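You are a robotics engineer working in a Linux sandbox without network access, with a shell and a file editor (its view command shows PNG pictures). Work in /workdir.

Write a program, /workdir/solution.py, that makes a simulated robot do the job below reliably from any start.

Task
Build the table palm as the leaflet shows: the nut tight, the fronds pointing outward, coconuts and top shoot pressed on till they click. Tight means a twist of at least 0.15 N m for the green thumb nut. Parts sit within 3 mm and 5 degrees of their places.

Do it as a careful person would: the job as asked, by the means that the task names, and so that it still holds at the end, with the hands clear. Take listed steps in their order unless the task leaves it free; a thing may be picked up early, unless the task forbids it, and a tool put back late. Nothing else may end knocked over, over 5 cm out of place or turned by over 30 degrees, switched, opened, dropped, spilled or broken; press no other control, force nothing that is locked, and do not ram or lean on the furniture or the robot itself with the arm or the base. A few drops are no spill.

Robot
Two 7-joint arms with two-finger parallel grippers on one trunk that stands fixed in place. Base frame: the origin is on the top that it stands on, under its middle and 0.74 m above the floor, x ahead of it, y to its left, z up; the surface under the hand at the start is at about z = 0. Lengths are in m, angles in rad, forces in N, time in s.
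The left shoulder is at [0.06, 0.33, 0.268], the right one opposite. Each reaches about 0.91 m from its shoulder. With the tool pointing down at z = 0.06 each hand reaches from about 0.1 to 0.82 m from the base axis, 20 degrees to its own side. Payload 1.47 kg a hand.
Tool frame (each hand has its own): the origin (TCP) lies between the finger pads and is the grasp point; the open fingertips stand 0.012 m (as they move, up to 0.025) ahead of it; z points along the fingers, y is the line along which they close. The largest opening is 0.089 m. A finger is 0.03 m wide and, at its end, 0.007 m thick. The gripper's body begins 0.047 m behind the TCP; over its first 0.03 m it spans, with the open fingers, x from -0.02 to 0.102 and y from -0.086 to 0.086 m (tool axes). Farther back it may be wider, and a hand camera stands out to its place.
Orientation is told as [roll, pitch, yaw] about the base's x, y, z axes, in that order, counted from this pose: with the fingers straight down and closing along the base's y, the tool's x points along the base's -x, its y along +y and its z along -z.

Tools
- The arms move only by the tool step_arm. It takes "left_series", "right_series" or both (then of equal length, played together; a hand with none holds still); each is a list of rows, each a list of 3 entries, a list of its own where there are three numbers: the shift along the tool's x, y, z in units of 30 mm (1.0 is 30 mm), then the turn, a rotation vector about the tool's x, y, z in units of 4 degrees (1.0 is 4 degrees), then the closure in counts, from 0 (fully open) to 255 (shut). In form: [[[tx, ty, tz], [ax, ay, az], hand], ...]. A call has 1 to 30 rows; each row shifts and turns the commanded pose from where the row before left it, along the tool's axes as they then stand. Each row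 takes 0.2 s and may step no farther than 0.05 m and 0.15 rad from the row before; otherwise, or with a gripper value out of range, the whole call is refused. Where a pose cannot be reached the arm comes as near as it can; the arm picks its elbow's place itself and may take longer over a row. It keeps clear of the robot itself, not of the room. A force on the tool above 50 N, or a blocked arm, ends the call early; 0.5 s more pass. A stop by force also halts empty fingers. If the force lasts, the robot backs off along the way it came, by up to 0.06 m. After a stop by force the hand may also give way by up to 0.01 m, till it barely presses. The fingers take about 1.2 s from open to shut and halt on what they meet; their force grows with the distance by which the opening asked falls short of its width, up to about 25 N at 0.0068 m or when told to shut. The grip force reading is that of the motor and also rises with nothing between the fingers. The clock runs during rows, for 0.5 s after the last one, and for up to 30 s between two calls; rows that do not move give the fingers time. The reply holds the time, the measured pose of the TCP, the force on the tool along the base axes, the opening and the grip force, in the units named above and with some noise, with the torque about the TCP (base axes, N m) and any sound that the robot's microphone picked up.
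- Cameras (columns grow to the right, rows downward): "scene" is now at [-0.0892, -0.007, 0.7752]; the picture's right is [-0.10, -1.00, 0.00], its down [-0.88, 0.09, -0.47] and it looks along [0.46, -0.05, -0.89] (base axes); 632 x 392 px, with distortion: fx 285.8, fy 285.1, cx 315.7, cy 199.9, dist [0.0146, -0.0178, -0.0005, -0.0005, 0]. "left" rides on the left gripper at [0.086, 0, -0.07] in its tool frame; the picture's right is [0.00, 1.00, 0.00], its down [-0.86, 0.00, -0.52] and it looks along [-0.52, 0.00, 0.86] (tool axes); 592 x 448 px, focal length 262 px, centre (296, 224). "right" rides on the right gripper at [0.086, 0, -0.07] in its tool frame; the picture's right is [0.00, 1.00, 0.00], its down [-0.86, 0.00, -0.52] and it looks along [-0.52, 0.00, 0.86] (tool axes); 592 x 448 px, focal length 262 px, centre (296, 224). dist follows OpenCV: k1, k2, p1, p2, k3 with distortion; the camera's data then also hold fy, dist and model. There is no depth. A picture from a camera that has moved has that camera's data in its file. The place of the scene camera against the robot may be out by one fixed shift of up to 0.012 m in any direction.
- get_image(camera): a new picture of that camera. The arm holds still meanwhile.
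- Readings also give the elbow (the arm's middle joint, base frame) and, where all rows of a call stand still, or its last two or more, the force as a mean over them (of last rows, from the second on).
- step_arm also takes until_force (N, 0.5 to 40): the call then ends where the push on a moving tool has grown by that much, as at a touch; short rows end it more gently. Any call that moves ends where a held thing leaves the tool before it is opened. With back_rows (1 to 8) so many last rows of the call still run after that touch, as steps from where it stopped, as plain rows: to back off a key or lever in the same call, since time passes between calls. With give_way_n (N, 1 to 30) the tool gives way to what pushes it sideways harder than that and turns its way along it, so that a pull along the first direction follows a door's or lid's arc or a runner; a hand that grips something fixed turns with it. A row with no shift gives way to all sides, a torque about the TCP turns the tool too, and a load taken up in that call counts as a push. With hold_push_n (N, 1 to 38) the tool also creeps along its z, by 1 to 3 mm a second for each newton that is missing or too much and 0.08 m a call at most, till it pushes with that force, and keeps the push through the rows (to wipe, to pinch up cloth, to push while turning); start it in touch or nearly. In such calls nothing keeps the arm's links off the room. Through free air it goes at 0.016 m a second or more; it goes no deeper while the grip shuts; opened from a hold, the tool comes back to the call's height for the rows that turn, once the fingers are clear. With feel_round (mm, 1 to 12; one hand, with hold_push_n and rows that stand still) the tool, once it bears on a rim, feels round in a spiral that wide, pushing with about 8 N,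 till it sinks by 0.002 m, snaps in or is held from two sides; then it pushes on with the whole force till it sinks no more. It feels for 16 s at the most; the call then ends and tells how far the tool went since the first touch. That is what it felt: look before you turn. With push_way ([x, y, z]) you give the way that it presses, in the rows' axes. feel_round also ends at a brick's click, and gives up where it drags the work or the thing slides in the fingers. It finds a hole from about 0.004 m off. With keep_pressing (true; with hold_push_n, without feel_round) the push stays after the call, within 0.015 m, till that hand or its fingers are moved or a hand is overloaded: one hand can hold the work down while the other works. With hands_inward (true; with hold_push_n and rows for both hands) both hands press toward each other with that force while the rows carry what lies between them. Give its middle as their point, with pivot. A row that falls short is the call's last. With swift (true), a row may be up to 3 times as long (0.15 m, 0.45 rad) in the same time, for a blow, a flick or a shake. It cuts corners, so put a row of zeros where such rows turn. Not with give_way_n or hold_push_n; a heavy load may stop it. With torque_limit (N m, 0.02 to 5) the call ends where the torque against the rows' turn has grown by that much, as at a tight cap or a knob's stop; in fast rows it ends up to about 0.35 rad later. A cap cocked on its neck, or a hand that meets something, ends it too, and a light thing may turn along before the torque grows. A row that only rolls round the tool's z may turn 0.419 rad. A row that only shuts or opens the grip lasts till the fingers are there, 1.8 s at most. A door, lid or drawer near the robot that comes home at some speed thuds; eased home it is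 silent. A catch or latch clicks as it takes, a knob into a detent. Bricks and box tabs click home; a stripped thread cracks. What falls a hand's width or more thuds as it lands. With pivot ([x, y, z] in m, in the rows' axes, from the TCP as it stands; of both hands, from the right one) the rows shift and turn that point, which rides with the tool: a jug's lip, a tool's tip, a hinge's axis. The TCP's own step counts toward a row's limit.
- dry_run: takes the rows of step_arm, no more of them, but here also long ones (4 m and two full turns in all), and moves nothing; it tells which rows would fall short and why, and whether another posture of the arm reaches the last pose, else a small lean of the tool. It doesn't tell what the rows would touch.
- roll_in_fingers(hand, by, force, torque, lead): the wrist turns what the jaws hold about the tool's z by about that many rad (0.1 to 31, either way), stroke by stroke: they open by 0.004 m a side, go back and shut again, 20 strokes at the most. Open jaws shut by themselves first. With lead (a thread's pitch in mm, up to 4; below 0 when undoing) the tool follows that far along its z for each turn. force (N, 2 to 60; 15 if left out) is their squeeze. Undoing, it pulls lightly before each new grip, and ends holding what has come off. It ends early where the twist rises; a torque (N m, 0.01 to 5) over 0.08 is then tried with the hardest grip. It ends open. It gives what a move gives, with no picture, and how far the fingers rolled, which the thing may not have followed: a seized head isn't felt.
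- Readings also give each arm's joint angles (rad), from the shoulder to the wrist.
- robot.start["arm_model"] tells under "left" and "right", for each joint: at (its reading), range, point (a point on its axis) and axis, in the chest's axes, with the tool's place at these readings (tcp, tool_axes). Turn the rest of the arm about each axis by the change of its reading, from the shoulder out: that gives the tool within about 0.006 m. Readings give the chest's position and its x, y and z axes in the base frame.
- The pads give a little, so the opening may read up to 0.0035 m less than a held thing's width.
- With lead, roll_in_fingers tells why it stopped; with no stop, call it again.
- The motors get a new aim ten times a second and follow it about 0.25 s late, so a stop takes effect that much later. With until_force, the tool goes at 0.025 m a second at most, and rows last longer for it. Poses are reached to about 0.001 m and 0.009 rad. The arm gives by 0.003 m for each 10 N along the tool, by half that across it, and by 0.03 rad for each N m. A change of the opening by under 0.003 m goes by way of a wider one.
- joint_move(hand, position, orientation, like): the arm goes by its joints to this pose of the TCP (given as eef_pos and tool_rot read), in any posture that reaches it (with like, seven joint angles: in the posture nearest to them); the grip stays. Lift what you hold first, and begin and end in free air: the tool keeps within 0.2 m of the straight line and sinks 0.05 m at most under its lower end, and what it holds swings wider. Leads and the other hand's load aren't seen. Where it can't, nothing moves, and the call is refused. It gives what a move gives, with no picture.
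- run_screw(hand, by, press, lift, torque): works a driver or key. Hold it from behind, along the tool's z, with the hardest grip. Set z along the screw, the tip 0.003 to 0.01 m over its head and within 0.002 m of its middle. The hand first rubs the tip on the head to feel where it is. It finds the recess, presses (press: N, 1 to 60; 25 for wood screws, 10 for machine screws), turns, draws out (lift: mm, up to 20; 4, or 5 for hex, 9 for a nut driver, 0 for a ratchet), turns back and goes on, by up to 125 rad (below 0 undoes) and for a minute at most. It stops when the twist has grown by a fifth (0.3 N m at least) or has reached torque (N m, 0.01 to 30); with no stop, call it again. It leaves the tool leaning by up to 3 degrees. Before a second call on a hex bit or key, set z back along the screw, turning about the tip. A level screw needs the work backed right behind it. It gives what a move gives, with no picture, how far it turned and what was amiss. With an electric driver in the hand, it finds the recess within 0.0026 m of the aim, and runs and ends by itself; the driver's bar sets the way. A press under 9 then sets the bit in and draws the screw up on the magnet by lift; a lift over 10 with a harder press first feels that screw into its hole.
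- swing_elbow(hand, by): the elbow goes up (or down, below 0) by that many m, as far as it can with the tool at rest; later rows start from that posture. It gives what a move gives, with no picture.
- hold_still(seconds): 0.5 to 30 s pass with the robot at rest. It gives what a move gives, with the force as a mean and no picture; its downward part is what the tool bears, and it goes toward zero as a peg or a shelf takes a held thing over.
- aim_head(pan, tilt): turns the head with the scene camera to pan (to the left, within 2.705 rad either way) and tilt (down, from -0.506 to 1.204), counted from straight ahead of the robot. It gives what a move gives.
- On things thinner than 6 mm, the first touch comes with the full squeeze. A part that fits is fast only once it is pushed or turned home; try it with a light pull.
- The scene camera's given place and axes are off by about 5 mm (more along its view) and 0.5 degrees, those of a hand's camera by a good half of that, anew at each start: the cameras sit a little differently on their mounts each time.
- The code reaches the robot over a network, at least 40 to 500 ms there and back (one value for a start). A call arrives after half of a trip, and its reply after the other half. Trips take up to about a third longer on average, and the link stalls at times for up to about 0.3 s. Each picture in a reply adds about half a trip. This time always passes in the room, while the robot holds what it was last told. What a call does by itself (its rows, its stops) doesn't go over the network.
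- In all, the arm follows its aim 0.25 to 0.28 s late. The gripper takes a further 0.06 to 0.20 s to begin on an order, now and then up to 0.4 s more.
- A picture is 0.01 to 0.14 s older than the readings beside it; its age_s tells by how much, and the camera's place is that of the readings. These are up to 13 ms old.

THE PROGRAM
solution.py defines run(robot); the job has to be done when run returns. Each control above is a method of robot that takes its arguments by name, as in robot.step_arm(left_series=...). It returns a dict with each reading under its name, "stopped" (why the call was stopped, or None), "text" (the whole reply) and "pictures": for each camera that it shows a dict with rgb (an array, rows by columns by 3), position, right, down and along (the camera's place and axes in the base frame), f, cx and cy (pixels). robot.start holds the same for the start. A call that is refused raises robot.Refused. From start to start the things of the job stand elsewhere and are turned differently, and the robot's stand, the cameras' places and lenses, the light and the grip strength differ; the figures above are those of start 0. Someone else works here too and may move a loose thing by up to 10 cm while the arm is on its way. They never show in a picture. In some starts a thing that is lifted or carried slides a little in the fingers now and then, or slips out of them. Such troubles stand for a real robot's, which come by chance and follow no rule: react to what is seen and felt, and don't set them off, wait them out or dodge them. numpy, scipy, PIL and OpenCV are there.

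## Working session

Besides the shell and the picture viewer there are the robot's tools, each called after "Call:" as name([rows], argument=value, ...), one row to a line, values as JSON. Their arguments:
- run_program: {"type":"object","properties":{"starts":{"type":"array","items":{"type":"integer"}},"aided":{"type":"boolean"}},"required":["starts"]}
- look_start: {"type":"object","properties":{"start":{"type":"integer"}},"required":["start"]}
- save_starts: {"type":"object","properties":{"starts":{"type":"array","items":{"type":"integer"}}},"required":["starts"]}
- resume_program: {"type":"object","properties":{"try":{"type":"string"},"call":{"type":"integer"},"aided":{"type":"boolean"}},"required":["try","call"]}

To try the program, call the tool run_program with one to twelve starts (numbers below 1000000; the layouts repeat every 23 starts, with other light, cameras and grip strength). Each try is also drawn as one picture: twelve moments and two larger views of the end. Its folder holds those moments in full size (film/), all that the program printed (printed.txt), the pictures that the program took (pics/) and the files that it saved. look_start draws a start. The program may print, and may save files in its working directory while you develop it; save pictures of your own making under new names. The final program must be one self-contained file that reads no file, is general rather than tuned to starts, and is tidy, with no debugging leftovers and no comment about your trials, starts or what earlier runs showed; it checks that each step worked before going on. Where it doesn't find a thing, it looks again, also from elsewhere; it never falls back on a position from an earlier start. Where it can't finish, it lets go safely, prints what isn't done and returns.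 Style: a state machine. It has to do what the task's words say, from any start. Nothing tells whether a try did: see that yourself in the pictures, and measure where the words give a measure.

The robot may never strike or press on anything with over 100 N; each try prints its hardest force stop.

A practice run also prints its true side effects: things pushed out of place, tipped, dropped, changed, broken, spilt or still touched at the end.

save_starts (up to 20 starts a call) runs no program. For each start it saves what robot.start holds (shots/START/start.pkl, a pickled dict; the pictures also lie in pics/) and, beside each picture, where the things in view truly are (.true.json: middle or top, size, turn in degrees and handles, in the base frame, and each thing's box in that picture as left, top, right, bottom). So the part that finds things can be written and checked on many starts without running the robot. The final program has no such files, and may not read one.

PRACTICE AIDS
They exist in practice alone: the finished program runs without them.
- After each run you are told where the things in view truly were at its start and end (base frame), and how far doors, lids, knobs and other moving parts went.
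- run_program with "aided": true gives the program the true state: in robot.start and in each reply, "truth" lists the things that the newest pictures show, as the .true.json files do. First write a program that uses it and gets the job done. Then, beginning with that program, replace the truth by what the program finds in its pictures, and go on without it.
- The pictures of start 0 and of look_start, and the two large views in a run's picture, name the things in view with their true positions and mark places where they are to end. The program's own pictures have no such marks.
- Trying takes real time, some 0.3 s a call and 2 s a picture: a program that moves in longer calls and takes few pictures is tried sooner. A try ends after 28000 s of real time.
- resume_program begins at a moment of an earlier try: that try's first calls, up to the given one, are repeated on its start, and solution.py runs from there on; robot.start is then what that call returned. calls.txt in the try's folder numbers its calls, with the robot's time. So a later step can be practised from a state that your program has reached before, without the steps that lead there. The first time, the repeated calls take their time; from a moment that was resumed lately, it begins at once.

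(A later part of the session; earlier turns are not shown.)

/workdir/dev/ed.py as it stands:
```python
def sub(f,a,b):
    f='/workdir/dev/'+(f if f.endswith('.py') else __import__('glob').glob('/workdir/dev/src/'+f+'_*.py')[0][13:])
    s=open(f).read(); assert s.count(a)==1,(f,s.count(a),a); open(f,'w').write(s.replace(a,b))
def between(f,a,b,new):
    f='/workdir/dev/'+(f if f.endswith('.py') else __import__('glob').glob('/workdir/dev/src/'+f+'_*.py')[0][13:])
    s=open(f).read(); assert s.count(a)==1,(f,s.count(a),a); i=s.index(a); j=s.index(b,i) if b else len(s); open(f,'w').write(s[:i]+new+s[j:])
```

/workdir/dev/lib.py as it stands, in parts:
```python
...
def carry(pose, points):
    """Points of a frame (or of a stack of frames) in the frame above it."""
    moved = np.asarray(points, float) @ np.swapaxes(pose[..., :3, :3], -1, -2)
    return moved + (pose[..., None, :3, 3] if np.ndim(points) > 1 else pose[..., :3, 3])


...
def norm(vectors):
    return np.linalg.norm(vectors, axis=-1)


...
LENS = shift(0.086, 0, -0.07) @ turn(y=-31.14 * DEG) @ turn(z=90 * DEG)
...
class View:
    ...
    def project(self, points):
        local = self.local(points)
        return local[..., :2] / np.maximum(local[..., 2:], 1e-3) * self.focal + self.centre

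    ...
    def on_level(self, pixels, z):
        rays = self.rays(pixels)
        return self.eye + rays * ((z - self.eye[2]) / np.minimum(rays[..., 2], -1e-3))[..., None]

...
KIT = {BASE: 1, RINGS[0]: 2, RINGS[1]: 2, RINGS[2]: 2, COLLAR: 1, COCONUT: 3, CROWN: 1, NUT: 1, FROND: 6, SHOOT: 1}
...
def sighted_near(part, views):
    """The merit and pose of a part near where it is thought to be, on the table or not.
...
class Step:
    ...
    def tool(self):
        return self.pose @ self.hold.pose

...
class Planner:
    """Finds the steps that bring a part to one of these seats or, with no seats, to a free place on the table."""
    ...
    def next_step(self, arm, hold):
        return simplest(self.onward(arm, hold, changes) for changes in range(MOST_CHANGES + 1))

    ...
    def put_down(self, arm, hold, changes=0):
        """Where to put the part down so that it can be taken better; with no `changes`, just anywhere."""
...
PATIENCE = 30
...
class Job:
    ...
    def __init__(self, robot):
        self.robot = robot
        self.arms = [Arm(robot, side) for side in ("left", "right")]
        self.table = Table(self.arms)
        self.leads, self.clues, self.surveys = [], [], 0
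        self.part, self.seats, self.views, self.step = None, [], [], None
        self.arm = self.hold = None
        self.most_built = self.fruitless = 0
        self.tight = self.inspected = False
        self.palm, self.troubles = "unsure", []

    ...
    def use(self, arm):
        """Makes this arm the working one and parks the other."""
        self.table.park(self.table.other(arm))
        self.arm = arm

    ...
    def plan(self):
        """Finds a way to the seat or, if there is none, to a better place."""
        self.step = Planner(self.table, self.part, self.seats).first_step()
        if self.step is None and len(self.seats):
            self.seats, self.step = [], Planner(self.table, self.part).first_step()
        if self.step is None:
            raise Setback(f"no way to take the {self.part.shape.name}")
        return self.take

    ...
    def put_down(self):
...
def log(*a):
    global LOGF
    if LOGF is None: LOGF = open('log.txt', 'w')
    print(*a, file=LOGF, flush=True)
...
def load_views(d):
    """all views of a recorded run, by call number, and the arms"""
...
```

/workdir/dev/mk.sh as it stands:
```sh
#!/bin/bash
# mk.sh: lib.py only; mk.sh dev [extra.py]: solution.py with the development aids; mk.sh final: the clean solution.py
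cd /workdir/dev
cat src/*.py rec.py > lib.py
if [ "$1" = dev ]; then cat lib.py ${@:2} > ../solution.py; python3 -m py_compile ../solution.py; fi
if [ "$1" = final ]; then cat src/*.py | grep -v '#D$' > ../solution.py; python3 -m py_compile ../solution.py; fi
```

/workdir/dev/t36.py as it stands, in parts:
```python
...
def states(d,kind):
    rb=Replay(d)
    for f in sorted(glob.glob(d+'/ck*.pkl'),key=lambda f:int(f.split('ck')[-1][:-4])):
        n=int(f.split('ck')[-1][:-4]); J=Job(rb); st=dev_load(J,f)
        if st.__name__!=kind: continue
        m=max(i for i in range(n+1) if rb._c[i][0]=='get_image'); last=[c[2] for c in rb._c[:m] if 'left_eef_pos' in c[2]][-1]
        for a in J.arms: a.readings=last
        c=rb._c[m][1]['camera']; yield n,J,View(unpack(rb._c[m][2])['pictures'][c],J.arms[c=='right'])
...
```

```bash
cd /workdir/dev; cat src/e_fit.py; sed -n 1,110p src/c_view.py
```

```text
# ---------------------------------------------------------------- fitting shapes to pictures

@dataclass(eq=False)
class Shape:
    """A thing made of convex solids, with the rims of its holes (marks) and its white dots (spots).

    It looks the same after a turn of `period` about its z (0: after any). `rests` are the sides it can lie on,
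    `leans` those that point down while it leans on something."""
    name: str
    solids: list
    hue: tuple = (0, 0)
    marks: list = field(default_factory=list)
    spots: np.ndarray = field(default_factory=lambda: np.zeros((0, 3)))
    period: float = 0.0
    rests: list = field(default_factory=list)
    leans: list = field(default_factory=list)

    @cached_property
    def corners(self):
        return np.vstack(self.solids)

    @cached_property
    def middle(self):
        return (self.corners.min(0) + self.corners.max(0)) / 2

    @cached_property
    def radius(self):
        return norm(self.corners - self.middle).max()

    @cached_property
    def faces(self):
        return [np.unique(ConvexHull(solid).equations.round(7), axis=0) for solid in self.solids]

    def resting(self, down):
        """The pose in which it lies on the table with `down` downward and its middle over the origin."""
        pose = frame(axes=Rotation.align_vectors([(0, 0, -1)], [down])[0].as_matrix())
        level = RACK_FLOOR * (down is IN_RACK) - carry(pose, self.corners)[:, 2].min()
        return shift(*-carry(pose, self.middle)[:2], level) @ pose

    @cached_property
    def lies(self):
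        """For each of its rests and leans, the poses that look different, a few degrees apart."""
        poses = []
        for down in self.rests + self.leans:
            period = self.period if abs(down[2]) == 1 and not any(down[:2]) else 360 * DEG
            step = min(0.0032 / self.radius + 3 * DEG, 20 * DEG)
            yaws = np.linspace(0, period, int(period / step) + 1, endpoint=False)
            poses.append([turn(z=yaw) @ self.resting(down) for yaw in yaws])
        return poses

    def likeness(self, hues):
        """How much each of these hues is like the thing's own, from 0 to 1."""
        own = np.array(self.hue, np.float32)
        strength = norm(own)
        along, across = hues @ own / strength, hues @ np.float32([own[1], -own[0]]) / strength
        askew = across / (0.07 + 0.22 * np.maximum(along, 0.5 * strength))
        return np.exp(-0.5 * askew ** 2) * np.interp((along + 0.08) / strength, [0.35, 0.65, 2.0, 3.0], [0, 1, 1, 0])

    def hides(self, points, eye):
        """Which points (in the shape's frame) the shape itself hides from the eye."""
        hidden = np.zeros(len(points), bool)
        for faces in self.faces:
            closing = (points - eye) @ faces[:, :3].T
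            share = -(faces[:, :3] @ eye + faces[:, 3] + 0.3 * MM) / np.where(closing == 0, 1e-12, closing)
            enter = np.where(closing <= 0, share, -np.inf).max(1)
            leave = np.where(closing > 0, share, np.inf).min(1)
            hidden |= (enter < leave) & (enter < 1) & (leave > 0)
        return hidden

    def outline(self, view, pose, spacing=1.5, marks=True):
        """Points along the silhouette and the visible marks, with their outward normals in the picture."""
        loops = [solid[cv2.convexHull(view.project(carry(pose, solid)).astype(np.float32), returnPoints=False)[:, 0]]
                 for solid in self.solids]
        outer = sum(map(len, loops))
        loops += self.marks if marks else []
        starts, ends = np.vstack(loops), np.vstack([np.roll(loop, -1, 0) for loop in loops])
        sides = view.project(carry(pose, ends)) - view.project(carry(pose, starts))
        lengths = np.minimum(norm(sides), 600)
        travelled = np.arange(spacing / 2, lengths.sum() - 1e-6, spacing)
        side = np.searchsorted(np.cumsum(lengths), travelled)
        share = 1 - (np.cumsum(lengths)[side] - travelled) / lengths[side]
        points = starts[side] + (ends - starts)[side] * share[:, None]
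        normals = unit(sides[side] @ [[0, -1], [1, 0]])
        is_outer = side < outer
        keep = np.ones(len(points), bool)
        if len(self.solids) > 1 and len(points):
            covered = np.zeros(view.rgb.shape[:2], np.uint8)
            for solid in self.solids:
                view.paint(covered, carry(pose, solid), 255)
            keep = ~is_outer | (sample(covered, view.project(carry(pose, points)) + 1.6 * normals) < 150)
        if not is_outer.all():
            keep[~is_outer] = ~self.hides(points[~is_outer], carry(inverse(pose), view.eye))
        return points[keep], normals[keep], is_outer[keep]

    def seen_spots(self, view, pose):
        if not len(self.spots):
            return self.spots
        spots = self.spots[~self.hides(self.spots, carry(inverse(pose), view.eye))]
        return spots[view.shows(view.project(carry(pose, spots)))]


def shifted(view, pixels, reach):
    """Flat indices of these pixels under every shift of up to `reach`."""
    width, height = view.size
    columns, rows = np.rint(pixels).astype(int).T[..., None] + np.arange(-reach, reach + 1)
    return np.clip(rows, 0, height - 1)[:, :, None] * width + np.clip(columns, 0, width - 1)[:, None, :]


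def edge_evidence(view, likeness, pixels, normals, reach):
    """For each shift of an outline by up to `reach` pixels: how well it lies on edges with the right colour inside."""
    direction = np.rint(heading(normals) / (np.pi / 8)).astype(int) % 8
    edges = view.edges.ravel()[shifted(view, pixels, reach) + direction[:, None, None] * view.size.prod()]
    inside = 255 if likeness is None else likeness.ravel()[shifted(view, pixels - 1.2 * normals, reach)]
    return (edges.astype(np.uint16) * inside).sum(0, dtype=np.int32) / 255 ** 2 / max(len(pixels), 1)


def evidence(shape, pose, view, reach, count=90):
    """How well the picture bears a pose out (0 to about 1), for each shift by up to `reach` pixels."""
    size = shape.radius * view.focal / max(view.local(carry(pose, shape.middle))[2], 0.03)
    points, normals, outer = shape.outline(view, pose, max(1.5, 6 * size / count))
    pixels = view.project(carry(pose, points))
    if not (outer & view.shows(pixels)).sum() > 0.25 * outer.sum():
        return np.zeros((2 * reach + 1,) * 2)
    outer, inner = outer & view.shows(pixels), ~outer & view.shows(pixels)
    total = edge_evidence(view, view.likeness(shape), pixels[outer], normals[outer], reach)
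    if inner.sum() > 3:
        total *= 0.85 + 0.4 * edge_evidence(view, None, pixels[inner], normals[inner], reach)
    spots = shape.seen_spots(view, pose)
    if len(spots):
        brightness = view.sparkle.ravel()[shifted(view, view.project(carry(pose, spots)), reach)]
        total *= 0.9 + 0.4 * np.clip(brightness / 5, 0, 1).mean(0)
    return total


def nearest_edges(view, pixels, normals, reach):
    """How far along each normal the likeliest edge lies, and how strong it is."""
    steps = np.arange(-reach - 0.75, reach + 0.76, 0.25)
    profiles = sample(view.colour, pixels[:, None] + normals[:, None] * steps[:, None])
    slopes, steps = norm(profiles[:, 4:] - profiles[:, :-4]), steps[2:-2]
    peaks = (slopes[:, 1:-1] >= slopes[:, 2:]) & (slopes[:, 1:-1] >= slopes[:, :-2])
    merit = peaks * np.sqrt(slopes[:, 1:-1]) * np.exp(-0.5 * (steps[1:-1] / reach) ** 2)
    best = merit.argmax(1) + 1
    before, here, after = (slopes[np.arange(len(pixels)), best + k] for k in (-1, 0, 1))
    offsets = steps[best] + 0.25 * np.clip((after - before) / (2 * (2 * here - before - after) + 1e-6), -1, 1)
    return offsets, here * (merit.max(1) > 0)


def matches(shape, pose, view, reach, free=None):
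    """Points of the shape, the pixels that they belong at, the directions in which these hold, and weights."""
    free = view.free if free is None else free
    points, normals, _ = shape.outline(view, pose)
    found = [(np.zeros((0, 3)), np.zeros((0, 2)), np.zeros((0, 2)), np.zeros(0))]
    if len(points):
        pixels = view.project(carry(pose, points))
        offsets, strength = nearest_edges(view, pixels, normals, reach)
        pixels = pixels + normals * offsets[:, None]
        found.append((points, pixels, normals, np.clip((strength - 2) / 10, 0, 1) * (sample(free, pixels) > 0)))
    spots = shape.seen_spots(view, pose)
    if len(spots) and len(view.white_spots):
        distances = norm(view.project(carry(pose, spots))[:, None] - view.white_spots)
        pixels, weights = view.white_spots[distances.argmin(1)], 3.0 * (distances.min(1) < reach + 0.5)
        found += [(spots, pixels, np.tile(axis, (len(spots), 1)), weights) for axis in np.eye(2)]
    return [np.concatenate(column) for column in zip(*found)]


def misfit(view, pose, match):
    points, pixels, normals, weights = match
    return np.sum((view.project(carry(pose, points)) - pixels) * normals, axis=1) * weights


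def solve(residuals, start, spread, scale):
    """Robust least squares for changes whose likely sizes are `spread`, going on from `start`."""
    values = np.array(start, float)
    for _ in range(3):
        errors = residuals(values)
        slopes = np.column_stack([(residuals(values + step) - errors) / 1e-5 for step in 1e-5 * np.eye(len(values))])
        slopes = slopes * spread
        weighted = slopes.T / (1 + (errors / scale) ** 2) / (4 * scale) ** 2
        normal = weighted @ slopes + np.eye(len(values))
        values -= spread * np.linalg.solve(normal, weighted @ errors + values / spread)
    return values


def refine(shape, pose, views, spread, reaches=(5, 3, 2, 1.5), pivot=None, axes=np.eye(3)):
    """The pose near the given one that fits the pictures best; `spread` is its leeway (shift, turn) along `axes`."""
    pivot = shift(*(shape.middle if pivot is None else pivot))
    start, back = pose @ pivot, inverse(pivot)
    change, spread = np.zeros(6), np.asarray(spread, float)

    def changed(values):
        return nudged(start, np.r_[axes @ values[:3], axes @ values[3:]]) @ back

    for reach in reaches:
        found = [matches(shape, changed(change), view, reach) for view in views]

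        def residuals(values):
            trial = changed(values)
            return np.concatenate([misfit(view, trial, match) for view, match in zip(views, found)])

        change = solve(residuals, change, spread, reach / 5)
    return changed(change)

# ---------------------------------------------------------------- pictures

LENS = shift(0.086, 0, -0.07) @ turn(y=-31.14 * DEG) @ turn(z=90 * DEG)


def camera_frame(picture):
    axes = np.array([picture["right"], picture["down"], picture["along"]], float).T
    return frame(picture["position"], Rotation.from_matrix(axes).as_matrix())


def hue(colours):
    """Red and blue against green, on a log scale: a colour without its brightness."""
    logs = np.log(np.maximum(colours, 0) + 4)
    return logs[..., [0, 2]] - logs[..., 1:2]


def sample(image, pixels):
    pixels = np.asarray(pixels, np.float32)
    flat = pixels.reshape(-1, 2)
    padded = np.pad(flat, ((0, 256 - len(flat) % 256), (0, 0))).reshape(-1, 256, 2)
    values = cv2.remap(image, padded, None, cv2.INTER_LINEAR).reshape((-1,) + image.shape[2:])
    return values[:len(flat)].reshape(pixels.shape[:-1] + image.shape[2:])


class View:
    """A picture from a hand's camera."""

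    def __init__(self, picture, arm):
        self.arm, self.gap = arm, arm.gap
        self.rgb = np.ascontiguousarray(picture["rgb"])
        self.size = np.array(self.rgb.shape[1::-1])
        self.focal = picture["f"]
        self.centre = np.array([picture["cx"], picture["cy"]]) - 0.5
        self.told = camera_frame(picture)
        self.tool = self.told @ inverse(LENS)
        self.liked = None, None

    @cached_property
    def halved(self):
        half = object.__new__(View)
        half.arm, half.gap, half.told, half.tool, half.liked = self.arm, self.gap, self.told, self.tool, (None, None)
        half.size, half.focal, half.centre = self.size // 2, self.focal / 2, (self.centre - 0.5) / 2
        half.rgb = cv2.resize(self.rgb, tuple(half.size), interpolation=cv2.INTER_AREA)
        half.free = cv2.erode(self.free, np.ones((2, 2)))[1::2, 1::2]
        return half

    def without(self, solids):
        """The same picture, with these solids left out like the hand."""
        other, covered = copy.copy(self), np.zeros_like(self.free)
        for solid in solids:
            if self.local(solid)[:, 2].min() > 0.01:
                self.paint(covered, solid, 1)
        other.__dict__.pop("halved", None)
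        other.free = self.free * (1 - cv2.dilate(covered, np.ones((7, 7))))
        return other

    def coarse(self, place):
        """The picture at a size that gives about a millimetre a pixel at this place."""
        return self.halved if norm(self.eye - place) < 0.21 else self

    @cached_property
    def colour(self):
        return cv2.GaussianBlur(self.rgb.astype(np.float32), (0, 0), 0.6)

    @cached_property
    def free(self):
        """The pixels that the hand does not hide."""
        free = np.zeros(self.rgb.shape[:2], np.uint8)
        free[3:-3, 3:-3] = 1
        for solid in hand_solids(self.gap)[:5]:
            self.paint(free, carry(self.tool, solid), 0)
        return cv2.erode(free, np.ones((3, 3)))

    @cached_property
    def edges(self):
        """How clear an edge (0 to 255) lies at each pixel, across each of eight directions."""
        across, down = (cv2.Sobel(self.colour, -1, *order, scale=1 / 8) for order in ((1, 0), (0, 1)))
        xx, xy, yy = (cv2.transform(a * b, np.ones((1, 3))) for a, b in ((across, across), (across, down), (down, down)))
        total = np.sqrt(xx + yy)
        directions = np.arange(8) * np.pi / 8
        along = [np.cos(a) ** 2 * xx + np.sin(2 * a) * xy + np.sin(a) ** 2 * yy for a in directions]
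        slopes = [np.maximum(total * (np.maximum(square, 0) / (xx + yy + 1e-6)) ** 2 - 1, 0) for square in along]
        return np.array([255 * slope / (slope + 4) for slope in slopes], np.uint8)

    @cached_property
    def sparkle(self):
        """How much whiter each pixel is than those round it."""
        pale = self.rgb.min(2).astype(np.float32)
        return cv2.GaussianBlur(pale, (0, 0), 1.2) - cv2.GaussianBlur(pale, (0, 0), 2.4)

    @cached_property
    def white_spots(self):
        """Pixel positions of small bright dots."""
        pale, peak = self.rgb.min(2).astype(np.float32), self.sparkle
        rows, columns = np.nonzero((peak == cv2.dilate(peak, np.ones((3, 3)))) & (peak > 3) & (self.free > 0))
        spots = []
        for index, (dy, dx) in ((columns, (0, 1)), (rows, (1, 0))):
            before, here, after = (peak[rows + k * dy, columns + k * dx] for k in (-1, 0, 1))
            spots.append(index + (after - before) / (2 * (2 * here - before - after) + 1e-6))
        spots = np.column_stack(spots)
        if not len(spots):
            return spots
        round_about = sample(pale, spots[:, None] + circle(4.0, 0, 12)[:, :2])
        centre = sample(pale, spots)
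        return spots[np.sort(round_about)[:, -2] < centre - 0.5 * (centre - np.median(round_about, 1))]

    def likeness(self, shape):
        if self.liked[0] is not shape:
            self.liked = shape, np.uint8(255 * np.sqrt(shape.likeness(hue(self.colour))))
```

```bash
cd /workdir/dev; cat x4.py; cat show.py
```

```text
from t36 import *
import re
# x4.py run  call_of_locate ... : big crops of the locate views with the fit, and the fit
d='/workdir/runs/'+sys.argv[1]
arms,V=load_views(d); L=open(d+'/log.txt').read(); S=[(n,J) for n,J,v in states(d,'choose')]
rows=[]
for a in map(int,sys.argv[2:]):
    name=re.search(r'== locate ([a-z ]*?) +call %d '%a,L); 
    J=[J for n,J in S if n<=a][-1]
    ks=[k for k in V if k>a][:2]; vs=[V[k] for k in ks]
    for w in vs: w.arm=J.arms[w.arm.side=='right']
    s=[k for k in KIT if k.name==name.group(1)][0]
    aim=np.mean([w.on_level(w.project(carry(w.tool@LENS@w.arm.mount,(0,-.22,.975))*0+carry(w.tool@LENS@w.arm.mount,(0,-.022,.0975))),.012) for w in vs],0)
    p=min([p for p in J.table.parts+J.leads if p.shape is s],key=lambda p:norm(p.middle-aim))
    sc,q=sighted_near(p,vs); q=settled(s,q,vs)
    print(a,s.name,'%.2f'%sc,(carry(q,s.middle)*1000).round(1),'down',(-q[2,:3]).round(2),'low %.1f'%(1000*carry(q,s.corners)[:,2].min()))
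    rows.append(np.hstack([dev_crop(w,Part(s,q),'%d %.2f'%(a,merit(s,q,[w])),300) for w in vs]))
    pickle.dump(q,open('/tmp/q%d.pkl'%a,'wb'))
while len(rows)%2: rows.append(rows[0]*0)
cv2.imwrite('../v/a.png',np.vstack([np.hstack(rows[i:i+2]) for i in range(0,len(rows),2)]))
import sys,glob,cv2,numpy as np
d=glob.glob('/workdir/runs/%s*'%sys.argv[1])[0]; a,b=(int(x) for x in sys.argv[2:4]); cols=int(sys.argv[4]) if len(sys.argv)>4 else 8
ims=[cv2.imread(f) for f in sorted(glob.glob(d+'/show/*.png')) if a<=int(f.split('/')[-1][:4])<=b]; print(len(ims)); ims=ims[:cols*6]
while len(ims)%cols: ims.append(ims[0]*0)
cv2.imwrite('/workdir/v/a.png',np.vstack([np.hstack(ims[i:i+cols]) for i in range(0,len(ims),cols)]))
```

```bash
cd /workdir/dev; export OMP_NUM_THREADS=1 OPENBLAS_NUM_THREADS=1; python3 - <<'E'
import glob,cv2,numpy as np,re
ims=[]
for run,call in (('028_start185',397),('028_start185',407),('028_start191',430),('029_start211',593),('027_start179',379),('027_start174',368),('028_start193',550),('028_start193',933),('028_start193',1037),('028_start193',1103),('028_start193',1197),('027_start166',371),('028_start185',436),('029_start214',585)):
    fs=[f for f in sorted(glob.glob('../runs/%s/show/*.png'%run)) if int(f.split('/')[-1][:4])>call][:2]
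    ims+=[cv2.imread(f) for f in fs]
cols=8
while len(ims)%cols: ims.append(ims[0]*0)
cv2.imwrite('../v/a.png',np.vstack([np.hstack(ims[i:i+cols]) for i in range(0,len(ims),cols)]))
E
```

```text
(no output)
```

View /workdir/v/a.png

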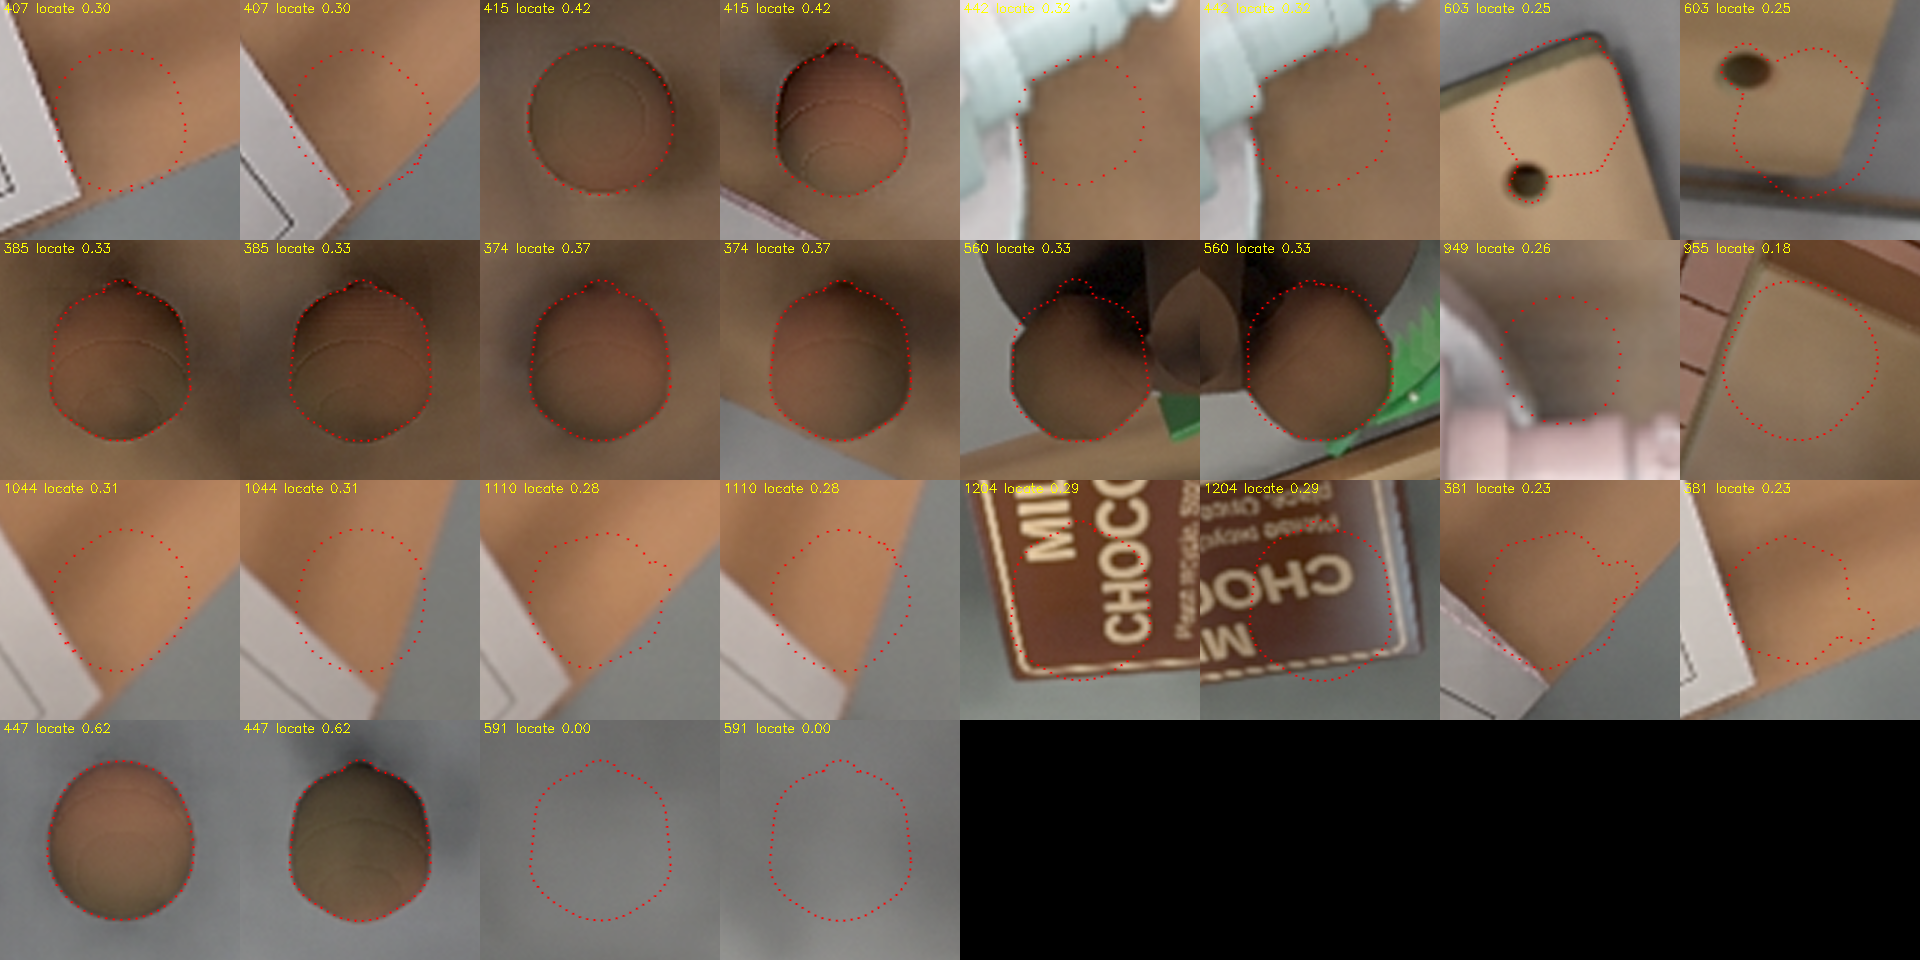

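```bash
cd /workdir/dev; export OMP_NUM_THREADS=1 OPENBLAS_NUM_THREADS=1; python3 - <<'E'
from ed import *
between('m','''        self.step = None
        if self.fruitless > PATIENCE + 2:''','''        if self.step is None:
            return self.lower''','''        done, self.step = self.step, None
        if self.fruitless > PATIENCE + 2:
            return self.lower
        self.use(self.arm)
        if self.hold.failures < 2 and not self.hold.astray and self.fruitless <= PATIENCE and self.palm != "lost":
            self.step = Planner(self.table, self.part, self.seats).next_step(self.arm, self.hold)
        if self.step is None:
            self.part.failures += [done] if done else []
            self.step = Planner(self.table, self.part).put_down(self.arm, self.hold)
''')
E
./mk.sh dev; rm -rf src_030; cp -r src src_030; cp lib.py lib_030.py; cat > x12.py <<'E'
from t36 import *
import re
out=[]
for d in sorted(glob.glob('/workdir/runs/02[789]_*')):
    L=open(d+'/log.txt',errors='ignore').read()
    todo=[]
    for m in re.finditer(r'== locate ([a-z ]*?)  call (\d+)(?:(?!\n== )(?:.|\n))*?\nlocate (\S+) survey (\S+)',L):
        if 0.1<float(m[3])<0.5: todo.append((m[1],int(m[2]),float(m[3]),re.findall(r'\n== (\w+)',L[m.end():m.end()+9000])[:3]==['plan','take','lift']))
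    if not todo: continue
    try:
        arms,V=load_views(d); S=[(n,J) for n,J,v in states(d,'choose')]
    except Exception as e: print(d,e); continue
    for name,a,sc0,ok in todo:
        J=[J for n,J in S if n<=a][-1]; vs=[V[k] for k in V if k>a][:2]
        for w in vs: w.arm=J.arms[w.arm.side=='right']
        s=[k for k in KIT if k.name==name][0]
        aim=np.mean([w.on_level(w.project(carry(w.tool@LENS@w.arm.mount,(0,-.022,.0975))),.012) for w in vs],0)
        c=[p for p in J.table.parts+J.leads if p.shape is s]
        if not c: continue
        p=min(c,key=lambda p:norm(p.middle-aim))
        sc,q=sighted_near(p,vs)
        out.append((d[-12:],a,name,sc0,sc,ok,q,[(w.arm.side,w.arm.mount,w.gap,dict(rgb=cv2.imencode('.png',w.rgb)[1],size=w.size,focal=w.focal,centre=w.centre,told=w.told,tool=w.tool)) for w in vs]))
        print(out[-1][:6],flush=True)
    pickle.dump(out[:60],open('weak0.pkl','wb')); pickle.dump(out[60:],open('weak1.pkl','wb'))
    del V,S
E
nohup nice timeout 3000 python3 x12.py > o1.txt 2>&1 &
```

```text
(no output)
```

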